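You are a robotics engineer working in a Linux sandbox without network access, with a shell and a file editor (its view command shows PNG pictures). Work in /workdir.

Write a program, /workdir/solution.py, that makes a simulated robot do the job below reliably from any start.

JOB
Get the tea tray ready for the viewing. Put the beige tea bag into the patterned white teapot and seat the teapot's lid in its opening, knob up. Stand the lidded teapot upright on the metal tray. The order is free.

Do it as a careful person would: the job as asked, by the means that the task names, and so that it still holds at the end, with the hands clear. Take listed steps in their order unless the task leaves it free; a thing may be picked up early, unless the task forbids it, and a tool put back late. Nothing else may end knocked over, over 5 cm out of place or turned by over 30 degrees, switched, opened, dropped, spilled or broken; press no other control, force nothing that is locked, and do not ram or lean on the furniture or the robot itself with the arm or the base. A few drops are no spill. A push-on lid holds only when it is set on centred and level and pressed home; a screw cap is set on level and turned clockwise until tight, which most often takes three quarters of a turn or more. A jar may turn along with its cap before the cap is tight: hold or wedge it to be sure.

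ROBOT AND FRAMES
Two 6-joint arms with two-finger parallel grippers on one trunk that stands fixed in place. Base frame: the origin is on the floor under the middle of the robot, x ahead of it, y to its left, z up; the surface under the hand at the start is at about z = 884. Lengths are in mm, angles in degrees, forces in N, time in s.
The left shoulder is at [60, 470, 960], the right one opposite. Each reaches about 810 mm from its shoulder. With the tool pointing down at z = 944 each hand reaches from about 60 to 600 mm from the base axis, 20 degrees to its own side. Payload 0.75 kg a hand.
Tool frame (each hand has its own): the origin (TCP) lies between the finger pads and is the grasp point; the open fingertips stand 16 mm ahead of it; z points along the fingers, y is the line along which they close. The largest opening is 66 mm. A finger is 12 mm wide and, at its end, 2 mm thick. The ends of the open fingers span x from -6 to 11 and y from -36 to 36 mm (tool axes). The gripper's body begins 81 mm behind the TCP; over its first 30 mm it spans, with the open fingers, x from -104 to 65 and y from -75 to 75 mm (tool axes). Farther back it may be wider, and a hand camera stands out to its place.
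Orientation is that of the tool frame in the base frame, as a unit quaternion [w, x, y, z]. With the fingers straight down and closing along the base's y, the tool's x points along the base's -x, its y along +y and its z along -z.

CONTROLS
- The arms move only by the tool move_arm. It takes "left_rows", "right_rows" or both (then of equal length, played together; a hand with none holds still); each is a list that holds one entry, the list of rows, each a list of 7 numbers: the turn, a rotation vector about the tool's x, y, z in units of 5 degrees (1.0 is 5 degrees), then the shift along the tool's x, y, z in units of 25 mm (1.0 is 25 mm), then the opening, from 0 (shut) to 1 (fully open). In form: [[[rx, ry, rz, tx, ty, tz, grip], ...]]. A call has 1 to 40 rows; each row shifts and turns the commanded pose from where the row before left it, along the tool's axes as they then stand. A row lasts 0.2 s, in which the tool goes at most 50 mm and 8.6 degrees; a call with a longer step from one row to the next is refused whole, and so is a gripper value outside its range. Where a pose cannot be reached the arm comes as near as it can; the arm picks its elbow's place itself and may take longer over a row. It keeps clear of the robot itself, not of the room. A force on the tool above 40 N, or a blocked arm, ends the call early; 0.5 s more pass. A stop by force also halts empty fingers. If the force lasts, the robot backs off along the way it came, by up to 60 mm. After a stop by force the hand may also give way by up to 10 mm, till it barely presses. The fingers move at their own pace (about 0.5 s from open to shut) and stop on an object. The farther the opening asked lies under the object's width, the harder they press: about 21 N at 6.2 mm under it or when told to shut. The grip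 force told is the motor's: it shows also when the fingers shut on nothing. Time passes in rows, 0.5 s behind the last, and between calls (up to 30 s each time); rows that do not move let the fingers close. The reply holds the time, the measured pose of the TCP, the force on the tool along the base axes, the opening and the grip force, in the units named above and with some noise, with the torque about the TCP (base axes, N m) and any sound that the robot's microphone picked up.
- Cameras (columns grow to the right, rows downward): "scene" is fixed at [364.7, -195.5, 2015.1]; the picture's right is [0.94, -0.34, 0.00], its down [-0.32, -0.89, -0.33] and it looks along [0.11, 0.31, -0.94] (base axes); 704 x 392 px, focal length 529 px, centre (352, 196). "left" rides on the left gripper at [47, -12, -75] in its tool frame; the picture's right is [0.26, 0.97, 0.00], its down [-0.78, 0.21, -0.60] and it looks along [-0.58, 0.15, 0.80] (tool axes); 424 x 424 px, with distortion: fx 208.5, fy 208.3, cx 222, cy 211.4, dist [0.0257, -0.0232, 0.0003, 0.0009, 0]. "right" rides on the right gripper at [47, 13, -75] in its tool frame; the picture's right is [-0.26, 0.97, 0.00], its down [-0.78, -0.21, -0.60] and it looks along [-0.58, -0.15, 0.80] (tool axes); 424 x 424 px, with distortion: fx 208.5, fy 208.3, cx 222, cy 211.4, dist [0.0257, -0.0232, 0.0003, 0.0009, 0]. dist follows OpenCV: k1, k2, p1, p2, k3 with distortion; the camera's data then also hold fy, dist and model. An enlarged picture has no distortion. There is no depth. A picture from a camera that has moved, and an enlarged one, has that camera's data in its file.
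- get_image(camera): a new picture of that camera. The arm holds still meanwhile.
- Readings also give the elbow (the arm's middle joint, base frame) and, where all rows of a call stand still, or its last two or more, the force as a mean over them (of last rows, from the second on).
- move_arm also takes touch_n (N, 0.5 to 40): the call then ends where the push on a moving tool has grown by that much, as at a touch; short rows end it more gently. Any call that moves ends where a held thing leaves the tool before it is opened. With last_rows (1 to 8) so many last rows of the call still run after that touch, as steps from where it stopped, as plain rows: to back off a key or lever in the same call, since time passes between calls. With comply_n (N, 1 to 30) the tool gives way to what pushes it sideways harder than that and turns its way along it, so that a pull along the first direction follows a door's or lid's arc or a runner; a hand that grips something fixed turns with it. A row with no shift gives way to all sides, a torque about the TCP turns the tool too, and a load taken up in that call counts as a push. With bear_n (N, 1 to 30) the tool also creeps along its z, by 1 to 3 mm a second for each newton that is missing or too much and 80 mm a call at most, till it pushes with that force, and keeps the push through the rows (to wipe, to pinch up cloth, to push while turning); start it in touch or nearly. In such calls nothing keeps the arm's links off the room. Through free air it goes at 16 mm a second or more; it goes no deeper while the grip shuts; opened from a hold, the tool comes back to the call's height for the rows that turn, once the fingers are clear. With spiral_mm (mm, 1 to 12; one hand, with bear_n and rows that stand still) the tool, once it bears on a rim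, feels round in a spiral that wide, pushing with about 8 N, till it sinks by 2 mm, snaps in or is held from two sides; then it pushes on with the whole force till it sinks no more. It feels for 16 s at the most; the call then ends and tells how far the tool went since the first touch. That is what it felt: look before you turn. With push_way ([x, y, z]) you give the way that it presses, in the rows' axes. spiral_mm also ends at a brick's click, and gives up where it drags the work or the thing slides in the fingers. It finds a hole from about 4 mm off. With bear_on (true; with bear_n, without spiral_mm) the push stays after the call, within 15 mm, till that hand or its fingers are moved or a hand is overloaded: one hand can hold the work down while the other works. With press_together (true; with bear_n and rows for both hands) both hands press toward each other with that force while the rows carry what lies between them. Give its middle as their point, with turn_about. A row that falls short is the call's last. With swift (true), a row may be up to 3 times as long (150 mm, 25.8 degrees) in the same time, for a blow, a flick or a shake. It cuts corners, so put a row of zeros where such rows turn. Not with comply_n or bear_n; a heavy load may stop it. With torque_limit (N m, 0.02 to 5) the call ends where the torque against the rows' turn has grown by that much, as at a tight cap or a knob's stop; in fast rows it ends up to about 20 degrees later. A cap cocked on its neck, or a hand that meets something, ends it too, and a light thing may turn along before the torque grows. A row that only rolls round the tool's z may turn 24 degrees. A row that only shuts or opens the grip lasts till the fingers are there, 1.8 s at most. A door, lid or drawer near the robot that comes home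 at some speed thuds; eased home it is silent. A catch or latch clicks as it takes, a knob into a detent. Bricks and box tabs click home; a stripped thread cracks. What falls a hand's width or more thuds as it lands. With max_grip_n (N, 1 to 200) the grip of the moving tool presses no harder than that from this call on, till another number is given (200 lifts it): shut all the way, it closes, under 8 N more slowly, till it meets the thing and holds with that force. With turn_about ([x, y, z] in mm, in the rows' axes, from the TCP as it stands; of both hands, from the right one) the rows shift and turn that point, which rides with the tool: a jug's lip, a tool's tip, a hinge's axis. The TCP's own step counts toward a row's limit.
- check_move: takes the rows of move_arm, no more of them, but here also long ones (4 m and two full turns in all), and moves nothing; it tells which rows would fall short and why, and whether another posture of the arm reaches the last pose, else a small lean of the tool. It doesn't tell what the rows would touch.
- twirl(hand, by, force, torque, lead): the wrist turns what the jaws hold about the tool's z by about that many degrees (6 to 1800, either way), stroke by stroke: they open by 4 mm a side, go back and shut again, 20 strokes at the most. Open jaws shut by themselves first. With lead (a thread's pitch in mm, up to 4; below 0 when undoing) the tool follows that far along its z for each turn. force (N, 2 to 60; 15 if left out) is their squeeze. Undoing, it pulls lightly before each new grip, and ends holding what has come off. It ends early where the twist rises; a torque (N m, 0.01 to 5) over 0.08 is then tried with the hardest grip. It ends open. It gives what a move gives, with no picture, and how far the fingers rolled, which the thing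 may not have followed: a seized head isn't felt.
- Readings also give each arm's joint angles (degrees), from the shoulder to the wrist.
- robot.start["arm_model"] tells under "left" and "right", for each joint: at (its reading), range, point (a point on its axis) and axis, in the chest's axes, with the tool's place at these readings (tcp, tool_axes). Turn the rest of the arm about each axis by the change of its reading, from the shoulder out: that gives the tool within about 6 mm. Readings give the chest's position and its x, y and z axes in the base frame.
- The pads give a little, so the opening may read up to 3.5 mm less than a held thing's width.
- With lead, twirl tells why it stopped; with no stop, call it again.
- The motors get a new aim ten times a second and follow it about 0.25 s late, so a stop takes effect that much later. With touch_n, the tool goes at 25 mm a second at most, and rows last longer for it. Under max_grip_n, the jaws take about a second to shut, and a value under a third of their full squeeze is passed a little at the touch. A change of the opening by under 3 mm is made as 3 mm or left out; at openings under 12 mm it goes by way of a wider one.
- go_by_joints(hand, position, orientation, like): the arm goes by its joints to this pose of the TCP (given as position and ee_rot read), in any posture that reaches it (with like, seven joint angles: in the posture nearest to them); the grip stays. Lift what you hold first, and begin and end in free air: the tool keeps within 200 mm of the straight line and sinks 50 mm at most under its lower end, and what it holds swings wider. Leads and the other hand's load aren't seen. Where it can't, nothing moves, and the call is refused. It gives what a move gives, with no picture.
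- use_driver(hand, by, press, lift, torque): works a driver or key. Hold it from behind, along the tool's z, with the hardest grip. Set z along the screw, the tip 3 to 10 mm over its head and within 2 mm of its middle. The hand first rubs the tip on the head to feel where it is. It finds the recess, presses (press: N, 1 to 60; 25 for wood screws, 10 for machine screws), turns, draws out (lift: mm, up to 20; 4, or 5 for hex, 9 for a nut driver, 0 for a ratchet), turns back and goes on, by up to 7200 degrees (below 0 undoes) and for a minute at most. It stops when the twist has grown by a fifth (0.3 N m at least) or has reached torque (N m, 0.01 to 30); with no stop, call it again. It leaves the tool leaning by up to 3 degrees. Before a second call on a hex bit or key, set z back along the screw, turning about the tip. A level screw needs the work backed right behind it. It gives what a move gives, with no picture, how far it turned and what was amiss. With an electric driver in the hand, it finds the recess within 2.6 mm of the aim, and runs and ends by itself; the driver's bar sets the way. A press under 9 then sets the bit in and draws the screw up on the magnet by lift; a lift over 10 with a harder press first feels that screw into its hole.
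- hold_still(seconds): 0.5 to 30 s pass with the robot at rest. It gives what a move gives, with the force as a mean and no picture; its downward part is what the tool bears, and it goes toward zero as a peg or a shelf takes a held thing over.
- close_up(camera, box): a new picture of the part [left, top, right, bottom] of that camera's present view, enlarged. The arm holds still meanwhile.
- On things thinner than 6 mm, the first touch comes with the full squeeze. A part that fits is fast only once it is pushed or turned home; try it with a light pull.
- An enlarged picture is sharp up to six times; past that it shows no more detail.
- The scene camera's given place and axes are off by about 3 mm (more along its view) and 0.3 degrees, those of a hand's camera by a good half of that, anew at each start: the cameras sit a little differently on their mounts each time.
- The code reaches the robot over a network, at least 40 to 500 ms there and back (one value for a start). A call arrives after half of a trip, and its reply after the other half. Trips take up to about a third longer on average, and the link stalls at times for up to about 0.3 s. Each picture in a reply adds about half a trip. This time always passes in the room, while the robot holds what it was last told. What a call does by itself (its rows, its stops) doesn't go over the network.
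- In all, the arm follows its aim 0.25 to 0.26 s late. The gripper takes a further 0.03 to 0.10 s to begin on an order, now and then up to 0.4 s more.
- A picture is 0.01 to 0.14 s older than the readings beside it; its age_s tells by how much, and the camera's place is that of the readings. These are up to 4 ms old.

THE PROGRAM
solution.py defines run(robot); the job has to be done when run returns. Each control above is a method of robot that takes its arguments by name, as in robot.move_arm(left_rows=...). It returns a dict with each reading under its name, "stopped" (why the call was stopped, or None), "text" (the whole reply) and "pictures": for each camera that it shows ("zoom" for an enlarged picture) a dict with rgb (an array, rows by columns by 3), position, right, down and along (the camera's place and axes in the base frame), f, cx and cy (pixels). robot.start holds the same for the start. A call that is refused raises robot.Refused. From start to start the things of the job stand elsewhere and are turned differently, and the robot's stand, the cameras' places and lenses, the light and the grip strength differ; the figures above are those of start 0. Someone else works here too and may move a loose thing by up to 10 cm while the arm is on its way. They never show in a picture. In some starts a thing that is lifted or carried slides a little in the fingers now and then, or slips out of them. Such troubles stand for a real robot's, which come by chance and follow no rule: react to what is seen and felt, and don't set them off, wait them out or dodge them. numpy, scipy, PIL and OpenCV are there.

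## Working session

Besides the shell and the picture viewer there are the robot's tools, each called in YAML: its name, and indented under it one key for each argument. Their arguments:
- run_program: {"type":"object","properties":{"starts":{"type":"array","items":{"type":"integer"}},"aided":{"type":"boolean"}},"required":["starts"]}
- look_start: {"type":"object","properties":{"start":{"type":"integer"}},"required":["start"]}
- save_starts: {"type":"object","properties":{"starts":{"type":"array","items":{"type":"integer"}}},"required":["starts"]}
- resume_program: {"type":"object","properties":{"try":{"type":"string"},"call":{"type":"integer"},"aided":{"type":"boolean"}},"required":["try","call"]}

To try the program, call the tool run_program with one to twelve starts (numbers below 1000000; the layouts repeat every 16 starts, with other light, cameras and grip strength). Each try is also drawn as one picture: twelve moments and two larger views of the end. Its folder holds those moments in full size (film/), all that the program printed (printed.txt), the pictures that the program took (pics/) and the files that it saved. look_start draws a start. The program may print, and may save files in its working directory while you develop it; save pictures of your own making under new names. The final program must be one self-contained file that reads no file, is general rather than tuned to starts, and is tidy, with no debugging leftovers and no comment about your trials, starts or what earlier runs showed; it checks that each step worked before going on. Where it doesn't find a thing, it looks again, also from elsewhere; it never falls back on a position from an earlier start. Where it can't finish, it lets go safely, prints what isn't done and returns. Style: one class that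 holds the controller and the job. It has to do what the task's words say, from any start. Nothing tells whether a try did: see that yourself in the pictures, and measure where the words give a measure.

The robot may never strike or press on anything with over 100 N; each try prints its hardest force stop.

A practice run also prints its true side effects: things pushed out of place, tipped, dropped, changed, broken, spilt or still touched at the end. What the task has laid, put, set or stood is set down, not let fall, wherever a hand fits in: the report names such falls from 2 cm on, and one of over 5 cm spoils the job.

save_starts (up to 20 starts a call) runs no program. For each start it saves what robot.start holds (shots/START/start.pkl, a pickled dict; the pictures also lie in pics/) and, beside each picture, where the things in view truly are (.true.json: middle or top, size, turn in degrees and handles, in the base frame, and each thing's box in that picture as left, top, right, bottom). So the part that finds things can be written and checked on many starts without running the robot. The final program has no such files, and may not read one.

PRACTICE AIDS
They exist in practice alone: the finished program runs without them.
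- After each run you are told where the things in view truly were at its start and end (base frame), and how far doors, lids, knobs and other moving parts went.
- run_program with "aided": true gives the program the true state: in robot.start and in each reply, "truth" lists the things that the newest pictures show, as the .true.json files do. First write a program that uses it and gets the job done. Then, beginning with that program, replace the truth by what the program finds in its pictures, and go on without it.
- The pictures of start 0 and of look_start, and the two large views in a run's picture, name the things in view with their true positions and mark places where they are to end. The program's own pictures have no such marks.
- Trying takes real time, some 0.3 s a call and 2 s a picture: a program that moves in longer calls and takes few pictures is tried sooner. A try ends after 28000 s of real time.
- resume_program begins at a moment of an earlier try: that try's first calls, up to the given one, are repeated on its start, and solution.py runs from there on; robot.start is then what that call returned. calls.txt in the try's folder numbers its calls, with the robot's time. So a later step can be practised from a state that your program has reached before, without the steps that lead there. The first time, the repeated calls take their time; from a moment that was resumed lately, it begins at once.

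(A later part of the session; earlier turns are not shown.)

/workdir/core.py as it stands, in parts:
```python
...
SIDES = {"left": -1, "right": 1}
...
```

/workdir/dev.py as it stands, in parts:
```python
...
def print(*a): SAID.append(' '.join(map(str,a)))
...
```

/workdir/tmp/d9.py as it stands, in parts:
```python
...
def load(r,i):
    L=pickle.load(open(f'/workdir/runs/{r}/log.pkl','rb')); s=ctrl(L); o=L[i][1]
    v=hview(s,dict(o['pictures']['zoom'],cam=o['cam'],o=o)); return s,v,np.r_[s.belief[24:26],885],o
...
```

```bash
cd /workdir; cat sight.py things.py
```

```text
    # ---- pictures

    @staticmethod
    def as_view(picture, camera):
        axes = np.array([picture["right"], picture["down"], picture["along"]], float).T
        rgb = np.ascontiguousarray(picture["rgb"], np.uint8)
        return SimpleNamespace(camera=camera, eye=np.array(picture["position"], float), f=picture["f"],
                               axes=Rotation.from_matrix(axes).as_matrix(), rgb=rgb.astype(np.float32),
                               centre=np.array([picture["cx"], picture["cy"]]) - 0.5,
                               grey=cv2.cvtColor(rgb, cv2.COLOR_RGB2GRAY).astype(np.float32))

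    def view(self, camera, point=None, reach=None):
        """A new picture, enlarged to show reach mm all round the point if one is given."""
        whole = self.as_view(self.robot.start["pictures"][camera], camera)
        size = np.array(whole.grey.shape[::-1])
        box = np.r_[0, 0, size]
        if camera in SIDES:
            whole.joints = self.joints(camera)
            self.place_view(whole)
        if point is not None:
            half = size / 2 * np.clip(2 * reach * whole.f / np.linalg.norm(point - whole.eye) / size[1], 1 / 6, 1)
            middle = np.clip(self.project(whole, point), half, size - half)
            box = np.r_[middle - half, middle + half].round()
        return self.close_up(camera, box)

    def close_up(self, camera, box=HAND_VIEW):
        view = self.as_view(self.call("close_up", camera=camera, box=[int(v) for v in box])["pictures"]["zoom"], camera)
        view.free = self.free_of_fingers(view)
        if camera in SIDES:
            R = view.axes @ self.mount[camera].axes.T
            view.joints = self.inverse(camera, view.eye - R @ self.mount[camera].eye, R)
            self.place_view(view)
        return view

    @staticmethod
    def free_of_fingers(view):
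        """A map that is 0 on and beside the black fingers, which unlike shadows reach into a hand's picture from its edge."""
        dark = np.pad((view.grey < 0.25 * np.percentile(view.grey, 90)) & (view.camera in SIDES), 1, constant_values=True)
        patches = cv2.connectedComponents(np.uint8(dark))[1]
        return cv2.erode(np.float32(patches != patches[0, 0])[1:-1, 1:-1], np.ones((5, 5)))

    def place_view(self, view):
        mount = self.mount[view.camera]
        view.pose = p, R = self.true_pose(view.camera, view.joints)
        view.eye, view.axes = p + R @ (mount.eye + mount.shift), R @ mount.axes

    @staticmethod
    def project(view, points):
        d = (points - view.eye) @ view.axes
        return d[..., :2] / np.maximum(d[..., 2:], 1e-3) * view.f + view.centre

    @staticmethod
    def sample(image, pixels):
        """The image at these pixels; NaN outside of it."""
        flat = np.clip(pixels, -9, 9999).astype(np.float32).reshape(-1, pixels.shape[-2], 2)
        values = cv2.remap(image, flat[..., 0], flat[..., 1], cv2.INTER_LINEAR, borderValue=(math.nan,) * 4)
        return values.reshape(pixels.shape[:-1] + image.shape[2:])

    @staticmethod
    def lattice(reach, step):
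        steps = step * np.arange(-round(reach / step), round(reach / step) + 1)
        return np.stack(np.meshgrid(steps, steps, [0.0]), axis=-1)[:, :, 0]

    # ---- outlines in pictures

    def outline(self, view, shape, at, lean=np.eye(3), gap=3.0):
        """The edges of a turned shape as the view sees them: points and outward ways, in the shape's own axes."""
        eye = lean.T @ (view.eye - at)
        rings = np.array(shape.smooth + shape.sharp)
        points, ways = [], []
        for i, (radius, height, bead) in enumerate(rings):
            count = max(int(2 * np.pi * (radius + bead) / gap), 24)
            spoke = self.way(np.arange(count) * 360 / count)
            ring = radius * spoke + height * UP
            outward = self.unit(np.cross(np.cross(UP, spoke), eye - ring))
            ring += bead * outward
            support = np.c_[np.linalg.norm(outward[:, :2], axis=1), outward[:, 2], np.ones(count)] @ rings.T
            hiding = (rings[:, 0] > 10) & ((rings[:, 1] > height) | (i < len(shape.smooth)))
            seen = ~np.any(support[:, hiding] > support[:, [i]] + 0.15, axis=1)
            points.append(ring[seen])
            ways.append(outward[seen])
        return np.vstack(points), np.vstack(ways)

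    def tray_outline(self, yaw):
        quarter = self.way(np.array([0] * 8 + [22, 45, 68] + [90] * 12))
        points = TRAY_CORNER * quarter + np.r_[TRAY_SIZE - TRAY_CORNER, 0.6 * TRAY_RIM]
        points[:8, 1] *= (np.arange(8) + 0.5) / 8
        points[11:, 0] *= (np.arange(12) + 0.5) / 12
        mirrors = np.array([[x, y, 1] for x in (-1, 1) for y in (-1, 1)])[:, None]
        return [(part * mirrors).reshape(-1, 3) @ self.about_z(yaw).T for part in (points, quarter)]

    def across(self, view, points, outward):
        """Pixels of an outline's points and their outward ways in the picture."""
        at = self.project(view, points)
        return at, self.unit(self.project(view, points + 0.1 * outward) - at)

    @staticmethod
    def grain(view, blur, signed=False, faint=0.4):
        """The way of every brightness slope that is more than faint, as a complex number; squared unless signed."""
        grey = cv2.GaussianBlur(view.grey, (0, 0), 0.8)
        slope = (cv2.Sobel(grey, -1, 1, 0) + 1j * cv2.Sobel(grey, -1, 0, 1)) / 8
        field = (slope / np.hypot(np.abs(slope), 2 * np.median(np.abs(slope)) + faint)) ** (2 - signed)
        field *= 1 if signed else view.free
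        return cv2.GaussianBlur(np.dstack([field.real, field.imag]).astype(np.float32), (0, 0), max(blur, 0.3))

    def agreement(self, view, grain, points, outward, shifts=np.zeros((1, 3)), signed=False):
        """How well the grain runs along an outline, for each of its shifts: about 0 by chance, 1 at best."""
        normal = (self.across(view, points, outward)[1] @ [1, 1j]) ** (2 - signed)
        field = np.nan_to_num(self.sample(grain, self.project(view, points + shifts[:, None])))
        return (field[..., 0] @ normal.real + field[..., 1] @ normal.imag) / len(points)

    def seek(self, view, shape, near, reach, step, plane=np.eye(3)):
        """Places for an upright shape within reach of a point, as (score, place) with the best first."""
        grain = self.grain(view, 0.4 * step * view.f / np.linalg.norm(near - view.eye), shape.signed)
        cell = self.lattice(min(7 * step, reach), step).reshape(-1, 3) @ plane.T
        found = []
        for middle in near + self.lattice(reach, 15 * step + 0.1).reshape(-1, 3) @ plane.T:
            if np.isfinite(self.sample(view.grey, self.project(view, middle + cell[:, None] + 40 * UP))).any():
                points, outward = self.outline(view, shape, middle, gap=5.0)
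                score = self.agreement(view, grain, middle + points, outward, cell, shape.signed)
                found.append((score.max(), middle + cell[score.argmax()]))
        found.sort(key=lambda pair: -pair[0])
        return [(score, at) for i, (score, at) in enumerate(found[:40])
                if all(np.linalg.norm(at - other) > 30 for _, other in found[:i])]

    def edges(self, view, points, outward, reach, signed):
        """Seeks the strongest edge across each point; if signed, one that is brighter on its outer side."""
        at, normal = self.across(view, points, outward)
        along = normal[:, ::-1] * [-1, 1]
        steps = np.arange(-reach - 2, reach + 2.01, 0.5)
        rays = at[:, None] + steps[:, None] * normal[:, None]
        profile = np.mean([self.sample(view.grey, rays + k * along[:, None]) for k in range(-2, 3)], axis=0)
        slope = np.nan_to_num(2 * gaussian_filter1d(profile, 2.0, axis=1, order=1, mode="nearest"))
        slope = slope if signed else np.abs(slope)
        best = slope[:, 4:-4].argmax(axis=1) + 4
        before, peak, after = (slope[np.arange(len(best)), best + k] for k in (-1, 0, 1))
        offset = steps[best] + 0.5 * np.clip(0.5 * (before - after) / np.minimum(before - 2 * peak + after, -1e-6), -1, 1)
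        free = self.sample(view.free, rays[:, 3:-3]).min(axis=1) > (-1 if signed else 0.5)
        return at + offset[:, None] * normal, normal, free & (peak > 0.6)

    def fit_outline(self, view, outline, firmness, signed, reaches):
        """Fits outline(x) -> (points, outward ways) to the picture's edges. Gives x and the share that agrees."""
        x = np.zeros(len(firmness))
        for reach in reaches:
            found, normal, used = self.edges(view, *outline(x), reach, signed)

            def gaps(x):
                return np.sum((self.project(view, outline(x)[0]) - found) * normal, axis=1)

            def misfit(x):
                gap = gaps(x)[used]
                return np.r_[0.4 * np.sign(gap) * np.sqrt(np.log1p((gap / 0.4) ** 2)), x * firmness]

            x = least_squares(misfit, x, max_nfev=20).x
        return x, np.mean(used & (np.abs(gaps(x)) < 0.7))

    def fit(self, view, shape, at, lean=np.eye(3), rise=0.05, tilt=0.05, reaches=(6, 4, 2, 2)):
        """Fits a turned shape; rise and tilt hold its height and lean back. It tilts about its first sharp ring."""
        points, outward = self.outline(view, shape, at, lean, 2.0)
        pivot = shape.sharp[0][1] * UP

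        def pose(x):
            R = self.turn([x[3], x[4], 0]) @ lean
            return at + x[:3] + (lean - R) @ pivot, R

        def placed(x):
            p, R = pose(x)
            return p + points @ R.T, outward @ R.T

        x, share = self.fit_outline(view, placed, np.array([1e-3, 1e-3, rise, tilt, tilt]), shape.signed, reaches)
        p, R = pose(x)
        score = self.agreement(view, self.grain(view, 0.8, shape.signed), *placed(x), signed=shape.signed)[0]
        glare = np.mean(self.sample(cv2.erode(view.grey, np.ones((5, 5))), self.project(view, placed(x)[0])) > 245)
        return SimpleNamespace(at=p, lean=R, top=p + R @ pivot, share=share, score=score / max(1 - glare, 0.6))

    def pinpoint(self, view, shape, near, reach):
        """The best fit of an upright shape within reach of a point; a hand's distance from it is sought, too."""
        if view.camera == "scene":
            for span, step in ((reach, 3.0), (5, 1.0)):
                near = (self.seek(view, shape, near, span, step) or [(0, near)])[0][1]
            return self.fit(view, shape, near, rise=3.0, tilt=3.0)
        ray = self.unit(view.eye - near - shape.sharp[0][1] * UP)
        across = self.unit(np.cross(ray, view.axes[:, 1]))
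        plane = np.c_[across, np.cross(ray, across), ray]
        starts = [at for nearer in np.linspace(-1, 1, 9) * min(reach, 24)
                  for _, rough in self.seek(view, shape, near + nearer * ray, reach, 3.0, plane)[:1]
                  for _, at in self.seek(view, shape, rough, 7, 1.0, plane)]
        best = max((self.fit(view, shape, at) for at in starts + [near]), key=lambda fit: fit.share + fit.score)
        return max(best, self.fit(view, shape, best.at, best.lean), key=lambda fit: fit.share + fit.score)

    def find_mount(self, view):
        """Finds how the camera truly sits on the hand from the outline of the open fingertips."""
        points, edge, outward = [], [], []
        for side in (-1, 1):
            for back in range(2, 26, 2):
                points.append([-1.5 - 0.33 * back, side * (33 + 0.085 * back), 15.2 - back])
                edge.append([0.33, -0.085 * side, 1])
                outward.append([-1, 0, 0])
            for x in range(7):
                points.append([0.5 + x, side * 33, 15.2])
                edge.append([1, 0, 0])
                outward.append([0, 0, 1])
        mount = self.mount[view.camera]
        own = SimpleNamespace(**{**vars(view), "eye": mount.eye, "axes": mount.axes})
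        across = self.unit(np.cross(edge, points - mount.eye))
        across *= np.sign(np.sum(across * outward, axis=1, keepdims=True))
        shift, share = self.fit_outline(own, lambda x: (points - x, across), np.full(3, 1e-3), True, (14, 8, 3, 3))
        if share > 0.8 and np.linalg.norm(shift) < 12:
            mount.shift = shift
            self.place_view(view)

    # ---- things in pictures

    def beyond_tray(self, points, tray=None):
        """How far points lie beyond the tray's flat, along its length and its width."""
        tray = tray or self.tray
        return np.abs((points[..., :2] - tray.at[:2]) @ self.about_z(tray.yaw)[:2, :2]) - TRAY_FLAT

    def at_a_cup(self, points):
        return np.any([np.linalg.norm((points - cup)[..., :2], axis=-1) < 75 for cup in self.tray.cups], axis=0)

    def on_bare_counter(self, points):
        off_pot = np.linalg.norm((points - self.pot.at)[..., :2], axis=-1) > 45
        return off_pot & (self.beyond_tray(points).max(axis=-1) > 25)

    def floor_under(self, point):
        return COUNTER_Z + TRAY_FLOOR * (self.beyond_tray(point).max() < 0)

    def is_white(self, view, point):
        grey = self.sample(view.grey, self.project(view, point + self.lattice(18, 3.0)))
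        return bool(np.percentile(np.nan_to_num(grey), 20) > 0.55 * np.percentile(view.grey, 80))

    @staticmethod
    def peaks(score, places, least, apart):
        """A map's peaks as (score, place), with the best first."""
        found = (score > least) & (score == cv2.dilate(score, np.ones((apart, apart))))
        return sorted(zip(score[found], places[found]), key=lambda pair: -pair[0])

    def around(self, image, radius):
        """Twelve copies of a map, shifted so that each shows one of the neighbours at that radius."""
        spokes = (radius * self.way(np.arange(0, 360, 30))[:, :2]).round().astype(int)
        return np.array([np.roll(image, spoke, (0, 1)) for spoke in spokes])

    def spout_holes(self, view, near, reach):
        """The places under dark dots with a bright lip, as the spout's mouth is."""
        places = near + self.lattice(reach + 7, 1.0)
        pixels = self.project(view, places + POT_HEIGHT * UP)
        grey = np.nan_to_num(self.sample(cv2.GaussianBlur(view.grey, (0, 0), 0.6), pixels))
        lip = np.sort(np.max([self.around(grey, radius) for radius in (3.2, 4.6, 6)], axis=0), axis=0)[1]
        depth = (lip - 1.3 * cv2.blur(grey, (3, 3))) / np.percentile(view.grey, 80)
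        return [at for _, at in self.peaks(depth[7:-7, 7:-7], places[7:-7, 7:-7], 0.3, 15)]

    def seek_pot(self, view, near, reach):
        found = self.seek(view, OPEN_POT, near, reach, 4.0)[:2]
        return self.seek(view, LIDDED_POT, near, reach, 3.0)[:3] + found if self.bag_in else found

    def measure_pot(self, view, near):
        """The open or lidded pot near a point, as a body at the right distance from a spout's mouth, or None."""
        holes = self.spout_holes(view, near, 110 + SPOUT_OUT)[:8]
        places = np.reshape(np.reshape(holes, (-1, 1, 3)) + SPOUT_OUT * self.way(np.arange(360.0)), (-1, 3))
        for shape, least in ((OPEN_POT, 0.8), (LIDDED_POT, 0.22))[:1 + self.bag_in] if holes else ():
            grain = self.grain(view, 1.5 * view.f / np.linalg.norm(near - view.eye), shape.signed)
            points, outward = self.outline(view, shape, near)
            score = self.agreement(view, grain, near + points, outward, places - near, shape.signed)
            best = np.argmax(score - 0.4 * self.at_a_cup(places))
            hole, at = holes[best // 360], places[best]
            fit = self.pinpoint(view, shape, np.r_[at[:2], self.floor_under(at)], 4)
            lidded = self.is_white(view, fit.top)
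            if (fit.score > least and lidded == (shape is LIDDED_POT)
                    and abs(np.linalg.norm((fit.at - hole)[:2]) - SPOUT_OUT) < 7):
                at = np.r_[fit.at[:2], self.floor_under(at)]
                return SimpleNamespace(at=at, yaw=self.heading(at - hole), lidded=lidded,
                                       shut=lidded and not self.lid_gapes(view, at))
        return None

    def lid_gapes(self, view, at):
        """Whether a dark crescent of the mouth shows beside the lid of a pot that stands here."""
        spokes = self.way(np.arange(0, 360, 5.0))[:, None] * np.arange(24, 37, 0.4)[:, None]
        grey = self.sample(view.grey, self.project(view, at + POT_HEIGHT * UP + spokes))
        banks = np.minimum(grey[:, :8].max(axis=1), grey[:, -12:].max(axis=1))
        return np.sum((banks > 0.5 * np.median(np.nan_to_num(grey))) & (grey.min(axis=1) < 0.5 * banks)) > 5

    def seek_lid(self, view, near, reach):
        return [(score, at) for score, at in self.seek(view, LID, near, reach, 3.0) if self.on_bare_counter(at)]

    def measure_lid(self, view, near):
        fit = self.pinpoint(view, LID, np.r_[near[:2], COUNTER_Z], 20)
        if fit.score > 0.33 and self.is_white(view, fit.top) and self.on_bare_counter(fit.at):
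            return SimpleNamespace(at=np.r_[fit.at[:2], COUNTER_Z])
        return None

    @staticmethod
    def yellowness(rgb):
        return (rgb[..., 0] - rgb[..., 2]) / (rgb.sum(axis=-1) + 60)

    def seek_bag(self, view, near, reach):
        """Places of bag-sized patches that are yellower than all round them, as (score, place) with the best first."""
        places = near + self.lattice(reach + 45, 3.0)
        rgb = self.sample(view.rgb, self.project(view, places + 8 * UP))
        lit = np.nan_to_num(rgb.max(axis=-1)) > 0.3 * np.percentile(view.grey, 90)
        yellow = cv2.blur(np.where(lit, self.yellowness(rgb), np.median(self.yellowness(view.rgb))), (7, 7))
        score = yellow - np.sort(self.around(yellow, 14), axis=0)[-2]
        return self.peaks(np.where(self.on_bare_counter(places), score, 0), places, 0.008, 21)

    def measure_bag(self, view, near):
        """The place and heading of a bag that lies at about this point, or None."""
        rgb = self.sample(view.rgb, self.project(view, near + self.lattice(50, 1.0) + 8 * UP))
        lit = np.nan_to_num(rgb.max(axis=-1)) > 0.3 * np.percentile(view.grey, 90)
        if lit[42:59, 42:59].mean() < 0.7:
            return None
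        ground = np.percentile(self.yellowness(rgb[lit]), 35)
        yellow = cv2.GaussianBlur(np.where(lit, self.yellowness(rgb) - ground, 0), (0, 0), 1.0)
        level = np.median(yellow[42:59, 42:59])
        patches = cv2.connectedComponents(cv2.morphologyEx(np.uint8(yellow > 0.6 * level), cv2.MORPH_OPEN, np.ones((7, 7))))[1]
        if not (0.035 < level < 0.3 and patches[50, 50]):
            return None
        patch, grey = np.uint8(patches == patches[50, 50]), np.nan_to_num(rgb.mean(axis=-1))
        round_it = cv2.dilate(patch, np.ones((21, 21))) > cv2.dilate(patch, np.ones((9, 9)))
        (x, y), sides, yaw = cv2.minAreaRect(cv2.findNonZero(patch))
        if min(sides) > 16 and 26 < max(sides) < 62 and np.mean(grey[round_it] > np.median(grey[patch > 0])) > 0.7:
            return SimpleNamespace(at=near + [x - 50, y - 50, 0], yaw=yaw)
        return None

    def yellow_at(self, view, point, radius):
        """The yellowness of the pixels within that radius of a point."""
        rows, columns = np.indices(view.grey.shape)
        x, y = self.project(view, point)
        inside = np.hypot(columns - x, rows - y) < radius * view.f / np.linalg.norm(point - view.eye)
        return cv2.GaussianBlur(self.yellowness(view.rgb), (0, 0), 1.0)[inside]

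    def match_tray(self, view, near, reach, step, yaws):
        """The best score, place and heading for the tray's rim."""
        grain = self.grain(view, max(0.5 * step, 4) * view.f / np.linalg.norm(near - view.eye), faint=8.0)
        shifts = self.lattice(reach, step).reshape(-1, 3)
        best = -1, near, 0
        for yaw in yaws:
            points, outward = self.tray_outline(yaw)
            score = self.agreement(view, grain, near + points, outward, shifts)
            if score.max() > best[0]:
                best = score.max(), near + shifts[score.argmax()], yaw
        return best

    def seek_tray(self, view, near, reach):
        return [self.match_tray(view, near, min(reach, 420), 10.0, range(0, 180, 5))[:2]]

    def measure_tray(self, view, near):
        """The tray at about this point, with the cups on it as columns of (place, radius, top), or None."""
        _, at, yaw = self.match_tray(view, near, 30, 6.0, range(0, 180, 3))
        score, at, yaw = self.match_tray(view, at, 9, 1.0, yaw + np.arange(-3, 3.1, 0.5))
        if score < 0.24:
            return None
        tray, top = SimpleNamespace(at=at, yaw=yaw, cups=[], columns=[]), COUNTER_Z + TRAY_FLOOR + CUP_HEIGHT
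        others = [self.pot.at] if self.pot else []
        for score, cup in self.seek(view, CUP, at + TRAY_FLOOR * UP, 210, 2.0):
            apart = all(np.linalg.norm(cup - other) > 70 for other in others + tray.cups)
            if score > 0.5 and apart and self.beyond_tray(cup, tray).max() < 10:
                tray.cups.append(cup)
                tray.columns += [(cup, 44, top)] + [(handle, 11, top - 6) for handle in self.cup_handles(view, cup)]
        return tray

    def cup_handles(self, view, at):
        """Where a cup's handle may be: two edges run out from the cup there for a handle's length, and no farther."""
        grain = self.grain(view, 0.7, faint=1.0)
        turns = self.about_z(np.arange(0, 360, 3))

        def edges(outs):
            points = np.array([[out, side, 48] for out in outs for side in (-6, 6)])
            return np.array([self.agreement(view, grain, at + points @ R.T, np.tile(R[:, 1], (len(points), 1)))[0]
                             for R in turns])

        score = edges(range(48, 63, 2)) - np.maximum(maximum_filter1d(edges(range(76, 100, 4)), 5, mode="wrap"), 0)
        likely = (score > 0.7 * score.max()) & (score == maximum_filter1d(score, 9, mode="wrap"))
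        return at + 58 * turns[likely, :, 0]
```

```bash
cd /workdir; ls runs | tail -15; ls runs/027_start101; head -c 3500 runs/027_start101/notes.txt; cat tmp/v.py; cat tmp/f1.py
```

```text
026_start6
026_start7
026_start9
027_start100
027_start101
027_start102
027_start103
027_start104
027_start105
027_start106
027_start107
027_start108
027_start109
027_start110
027_start111
calls.txt
errs.pkl
film
film.png
log.pkl
notes.txt
pics
printed.txt
solution.py
#5 survey pot [370.9  64.6 885 ] 51 lidded 0 (0.96/1.00 t0) tray [660 177] 98 cols 4 inset -233 T bag [ 400 -120  890] pot [368  64 932] 50.0 t0 lid [453 276 901] t0
#7 see_pot l True 0.99/1.00 t0 d[-0.1  0.1 -0 ]
#10 see_pot l True 0.99/1.00 t0 d[-0.1  0.2  0.3]
#14 see_pot l True 0.99/1.00 t1 d[ 0.7  0.2 -0.8]
#18 survey pot [370.8  64.6 885 ] 51 lidded 0 (0.96/1.00 t0) tray [660 178] 98 cols 4 inset -232 T bag [ 400 -120  890] pot [368  64 932] 50.0 t0 lid [453 276 901] t0
#18 calibrate left [-0.3  0.6 -1.4]
#21 see_pot r True 0.99/0.98 t6 d[ 0.1 -0   0.8]
#24 see_pot r True 0.99/0.99 t1 d[ 0.1  0  -0.6]
#28 see_pot r True 0.99/0.96 t1 d[-0.7 -0.1  0.3]
#32 survey pot [370.9  64.6 885 ] 51 lidded 0 (0.96/1.00 t0) tray [660 178] 98 cols 4 inset -232 T bag [ 400 -120  890] pot [368  64 932] 50.0 t0 lid [453 276 901] t0
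#32 calibrate right [-0.6 -0.3  0.4]
#35 find seek_bag [ 403 -121  885] False
#51 touch True sunk 9.1 n 8 over 1.7 fz 2 q2 78
#54 pick_up_bag right w0.7 f28 q2 72 lean 0
#58 see_pot r True 0.77/0.77 t0 d[-0.2  0   0.2]
#60 see_pot r True 0.82/0.80 t1 d[0.5 0.5 0.7]
#76 see_pot l True 0.99/1.00 t1 d[-0.2 -0.5 -0.9]
#76 bag_shows_inside True T bag [378  79 899] pot [368  64 932] 50.0 t0 lid [453 276 901] t0
#80 survey pot [370.8  64.6 885 ] 51 lidded 0 (0.96/1.00 t0) tray [660 178] 98 cols 4 inset -232 T bag [378  79 899] pot [368  64 932] 50.0 t0 lid [453 276 901] t0
#82 measure_lid 0.77/0.75 t0
#82 find seek_lid [453.7 274.8 885 ] False
#96 pick_up_lid left w15.6 f1 q2 103 lean 15 0.81/0.58 t2 [454.8 276.3 884.6]
#98    STOP row 12 (left hand): the held thing left the tool; the commanded  q2 [70, 90]
#105 survey pot [370.8  64.5 885 ] 51 lidded 0 (0.96/1.00 t0) tray [660 178] 98 cols 4 inset -232 T bag [378  79 899] pot [368  64 932] 50.0 t0 lid [421 278 902] t138
#106 measure_lid 0.52/0.25 t0
#106 find seek_lid [427.8 283.9 885 ] 
#115    STOP row 2 (left hand): the force on the tool passed its limit at 40  q2 [110, 91]
#124 survey pot [370.8  64.5 885 ] 51 lidded 0 (0.96/1.00 t0) tray [660 178] 98 cols 4 inset -232 T bag [378  79 899] pot [368  64 932] 50.0 t0 lid [424 285 902] t137
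#125 measure_lid 0.40/0.26 t0
#125 find seek_lid [429.4 278.5 885 ] 
#132    STOP row 4 (left hand): the held thing left the tool; the commanded p q2 [110, 90]
#139 survey pot [370.8  64.5 885 ] 51 lidded 0 (0.96/1.00 t0) tray [660 178] 98 cols 4 inset -232 T bag [378  79 899] pot [368  64 932] 50.0 t0 lid [426 285 902] t138
#140 measure_lid 0.42/0.27 t0
#140 find seek_lid [425.4 284.9 885 ] 
#153 !! the lid's knob is not in the fingers
#155    STOP row 5 (left hand): the held thing left the tool; the commanded p q2 [108, 90]
#162 survey pot [370.8  64.6 885 ] 51 lidded 0 (0.96/1.00 t0) tray [660 178] 98 cols 4 inset -232 T bag [378  79 899] pot [368  64 932] 50.0 t0 lid [414 282 902] t138
#163 measure_lid 0.41/0.22 t0
#163 find seek_lid [413.9 278.1 885 ] 
#173    STOP row 2 (left hand): the force on the tool passed its limit at 40  q2 [111, 90]
#182 survey pot [370.8  64.6 885 ] 51 lidded 0 (0.96/1.00 t0) tray [660 178] 98 cols 4 inset -232 T bag [378  79 899] pot [368  64 932] 50.0 t0 lid [423 284 902] t137
#183 measure_lid 0.41/0.24 t0
#183 find seek_lid [426.6 282.1 885 ] 
#196 !! the lid's knob is not in the fingers
#203 survey pot [370.8  64.5 885 ] 51 lidded 0 (0.96/1.00 t0) tray [660 178] 98 cols 4 inset -232 T bag [378  79 899] pot [368  64 932] 50.0 t0 lid [400 271 902] t137
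#204 measure_lid 0.22/0.17 t0
#206 measure_lid 0.40/0.2import sys
from off import *
# usage: v.py run idx,idx,... [size] [gamma]
run=sys.argv[1]; L=pickle.load(open(f'/workdir/runs/{run}/log.pkl','rb'))
S=int(sys.argv[3]) if len(sys.argv)>3 else 330; g=float(sys.argv[4]) if len(sys.argv)>4 else 1
ims=[]
for i in sys.argv[2].split(','):
    if ':' in i:
        r,i=i.split(':'); L=pickle.load(open(f'/workdir/runs/{r}/log.pkl','rb'))
    i=int(i)
    while L[i][0]!='pic': i-=1
    im=list(L[i][1]['pictures'].values())[0]['rgb']
    h,w=im.shape[:2]
    if w>h: im=im[:,(w-h)//2:(w+h)//2]
    im=cv2.resize((255*(im/255.)**g).astype(np.uint8),(S,S),interpolation=cv2.INTER_AREA)
    cv2.putText(im,'%d %s'%(i,L[i][1]['tag'][-22:]),(3,14),0,.45,(255,0,0),1); ims.append(im)
grid(ims,min(4,len(ims)),'/workdir/tmp/v.png')
from off import *
r,a,b=sys.argv[1],int(sys.argv[2]),int(sys.argv[3]); h=sys.argv[4] if len(sys.argv)>4 else 'left'
L=pickle.load(open(f'/workdir/runs/{r}/log.pkl','rb')); s=ctrl(L)
for i in range(a,b):
    k,o=L[i]
    if k!='move': continue
    s.reading.update(o); s.belief=o['belief']; p,R=s.true_pose(h); T=o['T']
    print(i,o['tag'][-14:],'tip',(p+R@FINGERTIP).round(),'q',s.joints(h).round(),'F',np.round(o[h+'_force']),'M',np.round(o[h+'_ft_torque'],1),len(o['args'].get(h+'_rows',[[]])[0]),'STOP' if o['stopped'] else '',T.get('teapot',{}).get('centre'))
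```

```bash
cd /workdir/tmp; python3 f1.py 027_start101 84 104; grep -n "fall\|drop\|slip" -i ../runs/027_start101/printed.txt | head; python3 v.py 027_start101 85,87,106,109,111,128,130,143 380
```

```text
84 pick_up_lid tip [435. 283. 972.] q [ 27.   3. 102.   0.  60.  -1.] F [1. 0. 6.] M [ 0.1  0.4 -0. ] 5  [368.0, 64.0, 932.0]
86 pick_up_lid tip [445. 278. 931.] q [ 27.   7. 104.   0.  54.  -0.] F [ 0. -0.  6.] M [0.1 0.4 0. ] 3  [368.0, 64.0, 932.0]
88 pick_up_lid tip [444. 279. 929.] q [ 27.   7. 105.   0.  53.  -0.] F [ 3. -2.  5.] M [0.1 0.4 0.1] 3  [368.0, 64.0, 932.0]
89 pick_up_lid tip [456. 277. 903.] q [ 26.  11. 105.   1.  49.  -1.] F [-12.   4.   1.] M [ 0.3  0.4 -0. ] 4  [368.0, 64.0, 932.0]
90 pick_up_lid tip [458. 276. 903.] q [ 26.  11. 105.   0.  48.  -1.] F [ 3. -0. -7.] M [-0.   0.1 -0. ] 1  [368.0, 64.0, 932.0]
91 pick_up_lid tip [457. 274. 906.] q [ 26.  11. 105.   1.  49.  -1.] F [ 2. -1. -9.] M [-0.1 -0.4  0. ] 1  [368.0, 64.0, 932.0]
92 pick_up_lid tip [457. 276. 907.] q [ 26.  11. 105.   0.  49.  -1.] F [ 4. -2. -9.] M [-0.3 -0.3  0. ] 1  [368.0, 64.0, 932.0]
93 pick_up_lid tip [456. 277. 906.] q [ 26.  11. 105.   1.  49.  -1.] F [14. -8. -1.] M [ 0.2  0.1 -0. ] 1  [368.0, 64.0, 932.0]
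94 pick_up_lid tip [457. 277. 907.] q [ 26.  11. 105.   0.  49.  -1.] F [ 1.  1. -8.] M [-0.   0.1  0. ] 1  [368.0, 64.0, 932.0]
95 pick_up_lid tip [457. 276. 908.] q [ 26.  11. 105.   0.  49.  -1.] F [ 5. -2.  0.] M [ 0.2  0.4 -0. ] 3  [368.0, 64.0, 932.0]
96 pick_up_lid tip [458. 276. 927.] q [ 26.   9. 103.   0.  52.  -1.] F [ 2. -2. -9.] M [-0.1 -0.4 -0. ] 4  [368.0, 64.0, 932.0]
97  tip [ 458.  277. 1029.] q [26.  5. 88.  0. 71. -1.] F [ 3. -2. -9.] M [-0.1 -0.4  0. ] 7  [368.0, 64.0, 932.0]
98  tip [ 416.  109. 1030.] q [45. 18. 70.  2. 76. -8.] F [ 8. -7.  6.] M [ 0.3  0.3 -0. ] 12 STOP [368.0, 64.0, 932.0]
99  tip [ 409.  116. 1064.] q [45. 16. 66.  2. 81. -8.] F [ 2. -2. -8.] M [-0.3 -0.2 -0. ] 3  [368.0, 64.0, 932.0]
100  tip [ 409.  117. 1069.] q [45. 16. 66.  2. 82. -8.] F [-1.  0. -8.] M [-0.3 -0.3  0.1] 3  [368.0, 64.0, 932.0]
101  tip [ 399.  129. 1120.] q [45. 14. 58.  2. 90. -8.] F [ 0. -2. -7.] M [-0.2 -0.3  0. ] 5  [368.0, 64.0, 932.0]
102  tip [ 399.  129. 1123.] q [45. 14. 57.  2. 91. -8.] F [-2.  0. -8.] M [-0.3 -0.3  0.1] 3  [368.0, 64.0, 932.0]
103  tip [ 175.  677. 1149.] q [-62. -19.  89.   2. 110.  -2.] F [6. 9. 8.] M [ 0.3 -0.3 -0. ] 28  [368.0, 64.0, 932.0]
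```

View /workdir/tmp/v.png

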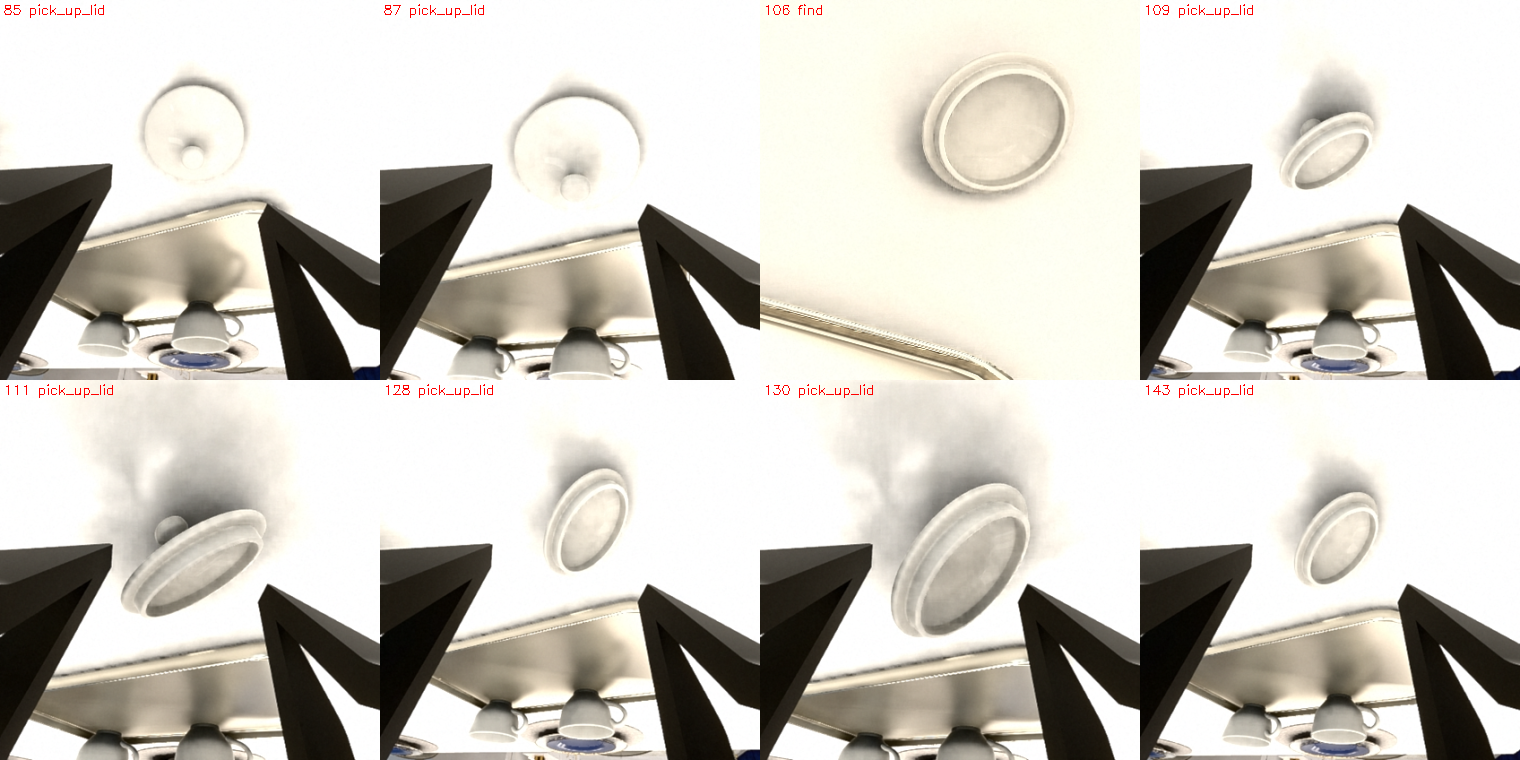

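```bash
cd /workdir/tmp; cat > w1.py <<'E'
from off import *
r,a,b=sys.argv[1],int(sys.argv[2]),int(sys.argv[3]); h=sys.argv[4] if len(sys.argv)>4 else 'left'
L=pickle.load(open(f'/workdir/runs/{r}/log.pkl','rb'))
for i in range(a,b):
    k,o=L[i]
    if k!='move': continue
    print(i,o['tag'][-14:],'t',o['t'],'w',o[h+'_grip_width'],'f',o[h+'_grip_force'],len(o['args'].get(h+'_rows',[[]])[0]),o['stopped'] or '',[l for l in o['text'].split('\n') if 'sound' in l or 'hear' in l], o['T'].get('teapot lid',{}).get('centre'))
E
python3 w1.py 027_start101 92 102; cat ../runs/027_start101/printed.txt | head -30; grep -h "pick_up_lid\|left the tool" ../runs/0*/notes.txt | cut -c1-80 | awk '{print $2,$3,$4,$5}' | sort | uniq -c | sort -k4 | head -70
```

```text
92 pick_up_lid t 133.8 w 36.0 f 0.0 1  [] [453.0, 276.0, 901.0]
93 pick_up_lid t 134.6 w 36.0 f 0.1 1  [] [453.0, 276.0, 901.0]
94 pick_up_lid t 135.4 w 36.0 f 0.1 1  [] [453.0, 276.0, 901.0]
95 pick_up_lid t 136.8 w 14.4 f 28.3 3  [] [453.0, 275.0, 902.0]
96 pick_up_lid t 138.2 w 15.6 f 0.6 4  [] [454.0, 276.0, 919.0]
97  t 140.2 w 14.4 f 27.9 7  [] [454.0, 277.0, 1021.0]
98  t 144.1 w 0.0 f 22.1 12 stopped in row 12 (left hand): the held thing left the tool; the commanded pose is now the measured one [] [424.0, 270.0, 902.0]
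99  t 145.2 w 0.0 f 21.7 3  [] [421.0, 278.0, 902.0]
100  t 146.7 w 36.0 f 0.0 3  [] [421.0, 278.0, 902.0]
101  t 148.3 w 36.0 f 0.1 5  [] [421.0, 278.0, 902.0]
Not done 15 troubles
      2 STOP row 1 (left
      1 STOP row 12 (left
      1 STOP row 13 (left
      1 STOP row 4 (left
      1 STOP row 5 (left
      3 !! the left arm
      8 said Trouble: the left
      1 pick_up_lid left w14.0 f31
      3 pick_up_lid left w14.0 f33
      1 pick_up_lid left w14.1 f33
      1 pick_up_lid left w14.2 f23
      2 pick_up_lid left w14.2 f26
      1 pick_up_lid left w14.2 f33
      1 pick_up_lid left w14.3 f28
      1 pick_up_lid left w14.3 f31
      2 pick_up_lid left w14.3 f32
     14 pick_up_lid left w14.3 f33
      1 pick_up_lid left w14.3 f34
     12 pick_up_lid left w14.4 f26
      1 pick_up_lid left w14.4 f27
      6 pick_up_lid left w14.4 f28
      3 pick_up_lid left w14.4 f32
     13 pick_up_lid left w14.4 f33
      4 pick_up_lid left w14.4 f34
      3 pick_up_lid left w14.5 f21
      2 pick_up_lid left w14.5 f23
      1 pick_up_lid left w14.5 f25
      4 pick_up_lid left w14.5 f26
      3 pick_up_lid left w14.5 f28
      3 pick_up_lid left w14.6 f21
     12 pick_up_lid left w14.6 f22
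      4 pick_up_lid left w14.6 f26
      1 pick_up_lid right w14.6 f28
      6 pick_up_lid left w14.6 f28
      5 pick_up_lid left w14.6 f33
      1 pick_up_lid left w14.7 f21
      1 pick_up_lid left w14.8 f26
      1 pick_up_lid right w14.8 f32
      1 pick_up_lid left w14.9 f26
      1 pick_up_lid left w15.0 f28
      1 pick_up_lid left w15.0 f33
      1 pick_up_lid left w15.1 f26
      1 pick_up_lid left w15.5 f1
      1 pick_up_lid left w15.6 f1
```

```bash
cd /workdir/tmp; cat > w2.py <<'E'
from off import *
import glob
for d in sorted(glob.glob('/workdir/runs/0[12]*/log.pkl')):
    if d.split('/')[-2]<'013': continue
    try: L=pickle.load(open(d,'rb'))
    except Exception: continue
    out=[]
    for i,(k,o) in enumerate(L):
        if k!='move': continue
        for h in SIDES:
            rows=o['args'].get(h+'_rows')
            if not rows or rows[0][-1][6]!=0: continue
            w,f=o[h+'_grip_width'],o[h+'_grip_force']
            if o['stopped'] and 'left the' in o['stopped']: out.append('%d OUT(%s)'%(i,o['tag'][-10:]))
            elif f<15 and w>3: out.append('%d w%.1f f%.0f(%s)'%(i,w,f,o['tag'][-10:]))
    if out: print(d.split('/')[-2],len(L),'; '.join(out[:6]))
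E
python3 w2.py
```

```text
015_start0 625 103 w27.7 f0(ick_up_bag); 279 w36.0 f0(ick_up_bag); 609 w31.9 f0(ick_up_bag)
015_start7 175 55 w4.3 f6(ick_up_bag); 56 w3.6 f4(ick_up_bag); 58 w3.5 f3(); 59 w3.5 f3(); 60 w3.5 f3(); 62 w3.5 f4()
016_start14 189 62 w4.3 f9(ick_up_bag); 63 w3.2 f4(ick_up_bag); 65 w3.2 f4(); 66 w3.2 f4(); 67 w3.2 f5(); 69 w3.2 f4()
016_start9 200 103 OUT()
018_start10 917 196 OUT()
018_start12 221 94 w15.5 f1(ick_up_lid); 136 w9.9 f0(carry_pot)
018_start13 898 284 OUT()
018_start15 172 62 w5.4 f4(ick_up_bag)
018_start6 516 113 w7.1 f5(ick_up_bag); 114 w5.9 f2(ick_up_bag); 116 w5.9 f3(); 117 w5.9 f2(); 118 w5.9 f3(); 120 w5.9 f2()
020_start14 177 59 w3.6 f8(ick_up_bag)
021_start12 463 261 w10.4 f0()
022_start14 192 58 w4.7 f5(ick_up_bag); 59 w4.0 f3(ick_up_bag)
022_start2 247 49 w3.1 f6(ick_up_bag)
022_start7 1012 54 w4.5 f5(ick_up_bag)
026_start3 186 56 w3.5 f5(ick_up_bag)
026_start6 253 124 w7.4 f4(ick_up_bag)
026_start7 195 54 w3.6 f6(ick_up_bag); 55 w3.4 f4(ick_up_bag); 57 w3.2 f4(); 58 w3.2 f4(); 59 w3.2 f4(); 61 w3.2 f4()
027_start101 306 96 w15.6 f1(ick_up_lid); 98 OUT()
027_start102 240 51 w3.8 f4(ick_up_bag); 52 w3.5 f3(ick_up_bag); 54 w3.5 f3(); 56 w3.5 f3(_down_load); 57 w3.5 f3(_down_load); 58 w3.5 f3(_down_load)
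027_start103 261 107 w3.4 f5(ick_up_bag); 108 w3.4 f4(ick_up_bag); 110 w3.4 f5(); 111 w3.4 f4(); 112 w3.4 f5(); 114 w3.4 f5()
027_start106 179 56 w3.1 f6(ick_up_bag); 57 w3.1 f4(ick_up_bag); 59 w3.1 f4(); 60 w3.1 f4(); 61 w3.1 f4(); 63 w3.1 f5()
027_start110 189 61 w5.4 f4(ick_up_bag)
```

```bash
cd /workdir/runs; for r in 016_start9 018_start10 018_start13; do echo == $r; grep -n -A4 "left the tool" $r/notes.txt | cut -c1-200 | head -8; done; cd ../tmp; python3 w1.py 016_start9 98 106; python3 w1.py 018_start10 190 198;  python3 w1.py 018_start13 278 286; python3 w1.py 018_start12 92 100; tail -5 ../runs/016_start9/notes.txt | cut -c1-200
```

```text
== 016_start9
23:#103    STOP row 13 (left hand): the held thing left the tool; the commanded  q2 [104, 90]
24:#103 !! the left arm was stopped: stopped in row 13 (left hand): the held thing left the tool; the commanded pose is now the measured one
25-#110 survey pot [331.8 227.3 885 ] -177 lidded 0 (0.97/1.00 t0) tray [632 200] 84 cols 4 inset -231 T bag [334 235 899] pot [328 226 932] -177.0 t0 lid [289 333 901] t0
26-#111 measure_lid 0.08/0.08 t0
27-#113 measure_lid 0.79/0.85 t0
28-#113 find seek_lid [297.2 333.6 885 ] False
== 018_start10
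47:#196    STOP row 1 (left hand): the held thing left the tool; the commanded p q2 [87, 88]
48:#196 !! the left arm was stopped: stopped in row 1 (left hand): the held thing left the tool; the commanded pose is now the measured one
49-#203 survey pot [348.4 235  885 ] -108 lidded 0 (0.96/1.00 t0) tray [559 194] 90 cols 4 inset -141 T bag [346 248 900] pot [352 239 932] -107.0 t0 lid [522 346 906] t138
50-#204 measure_lid 0.73/0.45 t0
51-#206 measure_lid 0.14/0.28 t0
52-#207 measure_lid 0.16/0.24 t0
--
577:#0 said Trouble: the left arm was stopped: stopped in row 1 (left hand): the held thing left the tool; the commanded pose is now the measured one
== 018_start13
73:#284    STOP row 1 (left hand): the held thing left the tool; the commanded p q2 [68, 88]
74:#284 !! the left arm was stopped: stopped in row 1 (left hand): the held thing left the tool; the commanded pose is now the measured one
75-#291 survey pot [429.8 123.2 885 ] 6 lidded 0 (0.97/1.00 t0) tray [708 110] 96 cols 5 inset -205 T bag [439 118 898] pot [431 120 932] 6.0 t0 lid [509 237 901] t180
76-#292 measure_lid 0.05/0.20 t0
77-#294 measure_lid 0.40/0.34 t0
78-#294 find seek_lid [505.3 247.5 885 ] False
--
513:#0 said Trouble: the left arm was stopped: stopped in row 1 (left hand): the held thing left the tool; the commanded pose is now the measured one
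98 pick_up_lid t 173.3 w 36.0 f 0.1 1  [] [311.0, 465.0, 901.0]
99 pick_up_lid t 174.4 w 36.0 f 0.0 1  [] [311.0, 465.0, 901.0]
100 pick_up_lid t 176.2 w 14.5 f 25.9 3  [] [310.0, 467.0, 901.0]
101 pick_up_lid t 178.1 w 14.5 f 25.8 4  [] [311.0, 466.0, 917.0]
102  t 180.4 w 14.5 f 26.0 7  [] [311.0, 464.0, 1013.0]
103  t 184.4 w 0.0 f 20.1 19 stopped in row 13 (left hand): the held thing left the tool; the commanded pose is now the measured one [] [289.0, 333.0, 901.0]
104  t 185.9 w 0.0 f 20.8 3  [] [289.0, 333.0, 901.0]
105  t 187.7 w 36.0 f 0.0 3  [] [289.0, 333.0, 901.0]
190 pick_up_lid t 281.4 w 35.9 f 0.0 1  [] [351.0, 236.0, 988.0]
191 pick_up_lid t 283.0 w 14.3 f 33.2 3  [] [350.0, 234.0, 989.0]
192 pick_up_lid t 284.5 w 14.3 f 32.8 4  [] [349.0, 235.0, 1005.0]
193  t 285.7 w 14.3 f 32.9 2  [] [349.0, 235.0, 1024.0]
194  t 287.5 w 14.3 f 32.8 5  [] [390.0, 281.0, 1022.0]
196  t 289.3 w 0.0 f 25.4 1 stopped in row 1 (left hand): the held thing left the tool; the commanded pose is now the measured one [] [522.0, 346.0, 906.0]
197  t 290.7 w 0.0 f 26.6 3  [] [522.0, 346.0, 906.0]
278 pick_up_lid t 443.2 w 36.0 f 0.0 1  [] [436.0, 120.0, 988.0]
279 pick_up_lid t 445.0 w 14.4 f 33.1 3  [] [436.0, 120.0, 989.0]
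280 pick_up_lid t 446.7 w 14.4 f 33.7 4  [] [436.0, 120.0, 1005.0]
281  t 448.0 w 14.4 f 32.4 2  [] [436.0, 121.0, 1019.0]
282  t 449.9 w 14.4 f 32.8 5  [] [471.0, 172.0, 1005.0]
284  t 452.0 w 0.0 f 25.2 1 stopped in row 1 (left hand): the held thing left the tool; the commanded pose is now the measured one [] [509.0, 237.0, 901.0]
285  t 453.6 w 0.0 f 25.2 3  [] [509.0, 237.0, 901.0]
92 pick_up_lid t 140.3 w 35.7 f 0.1 1  [] [341.0, 441.0, 901.0]
93 pick_up_lid t 141.8 w 14.4 f 26.2 3  [] [341.0, 440.0, 901.0]
94 pick_up_lid t 143.3 w 15.5 f 0.7 4  [] [341.0, 440.0, 920.0]
95  t 145.4 w 14.2 f 26.0 7  [] [341.0, 441.0, 1026.0]
96  t 149.7 w 14.2 f 26.0 18  [] [393.0, 176.0, 1019.0]
98  t 151.1 w 14.2 f 25.8 1  [] [389.0, 174.0, 1008.0]
#159 take_hold_of_pot w6.7 f26 q2 134 lean 40
#169 carry_pot w6.4 f26 q2 42 lean 40 T bag [702 302 947] pot [692 304 981] 112.0 t2 lid [ 691  304 1037] t2
#171    STOP row 3 (left hand): the force on the tool passed its limit at 40  q2 [44, 90]
#189 touch True sunk 10.6 n 17 over -4.8 fz 3 q2 52
#199 survey pot [695.1 302.6 889 ] 110 lidded 1 (0.43/0.38 t0) tray [631 200] 84 cols 4 inset 18 T bag [699 296 902] pot [689 299 936] 111.0 t0 lid [689 300 992] t0
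```

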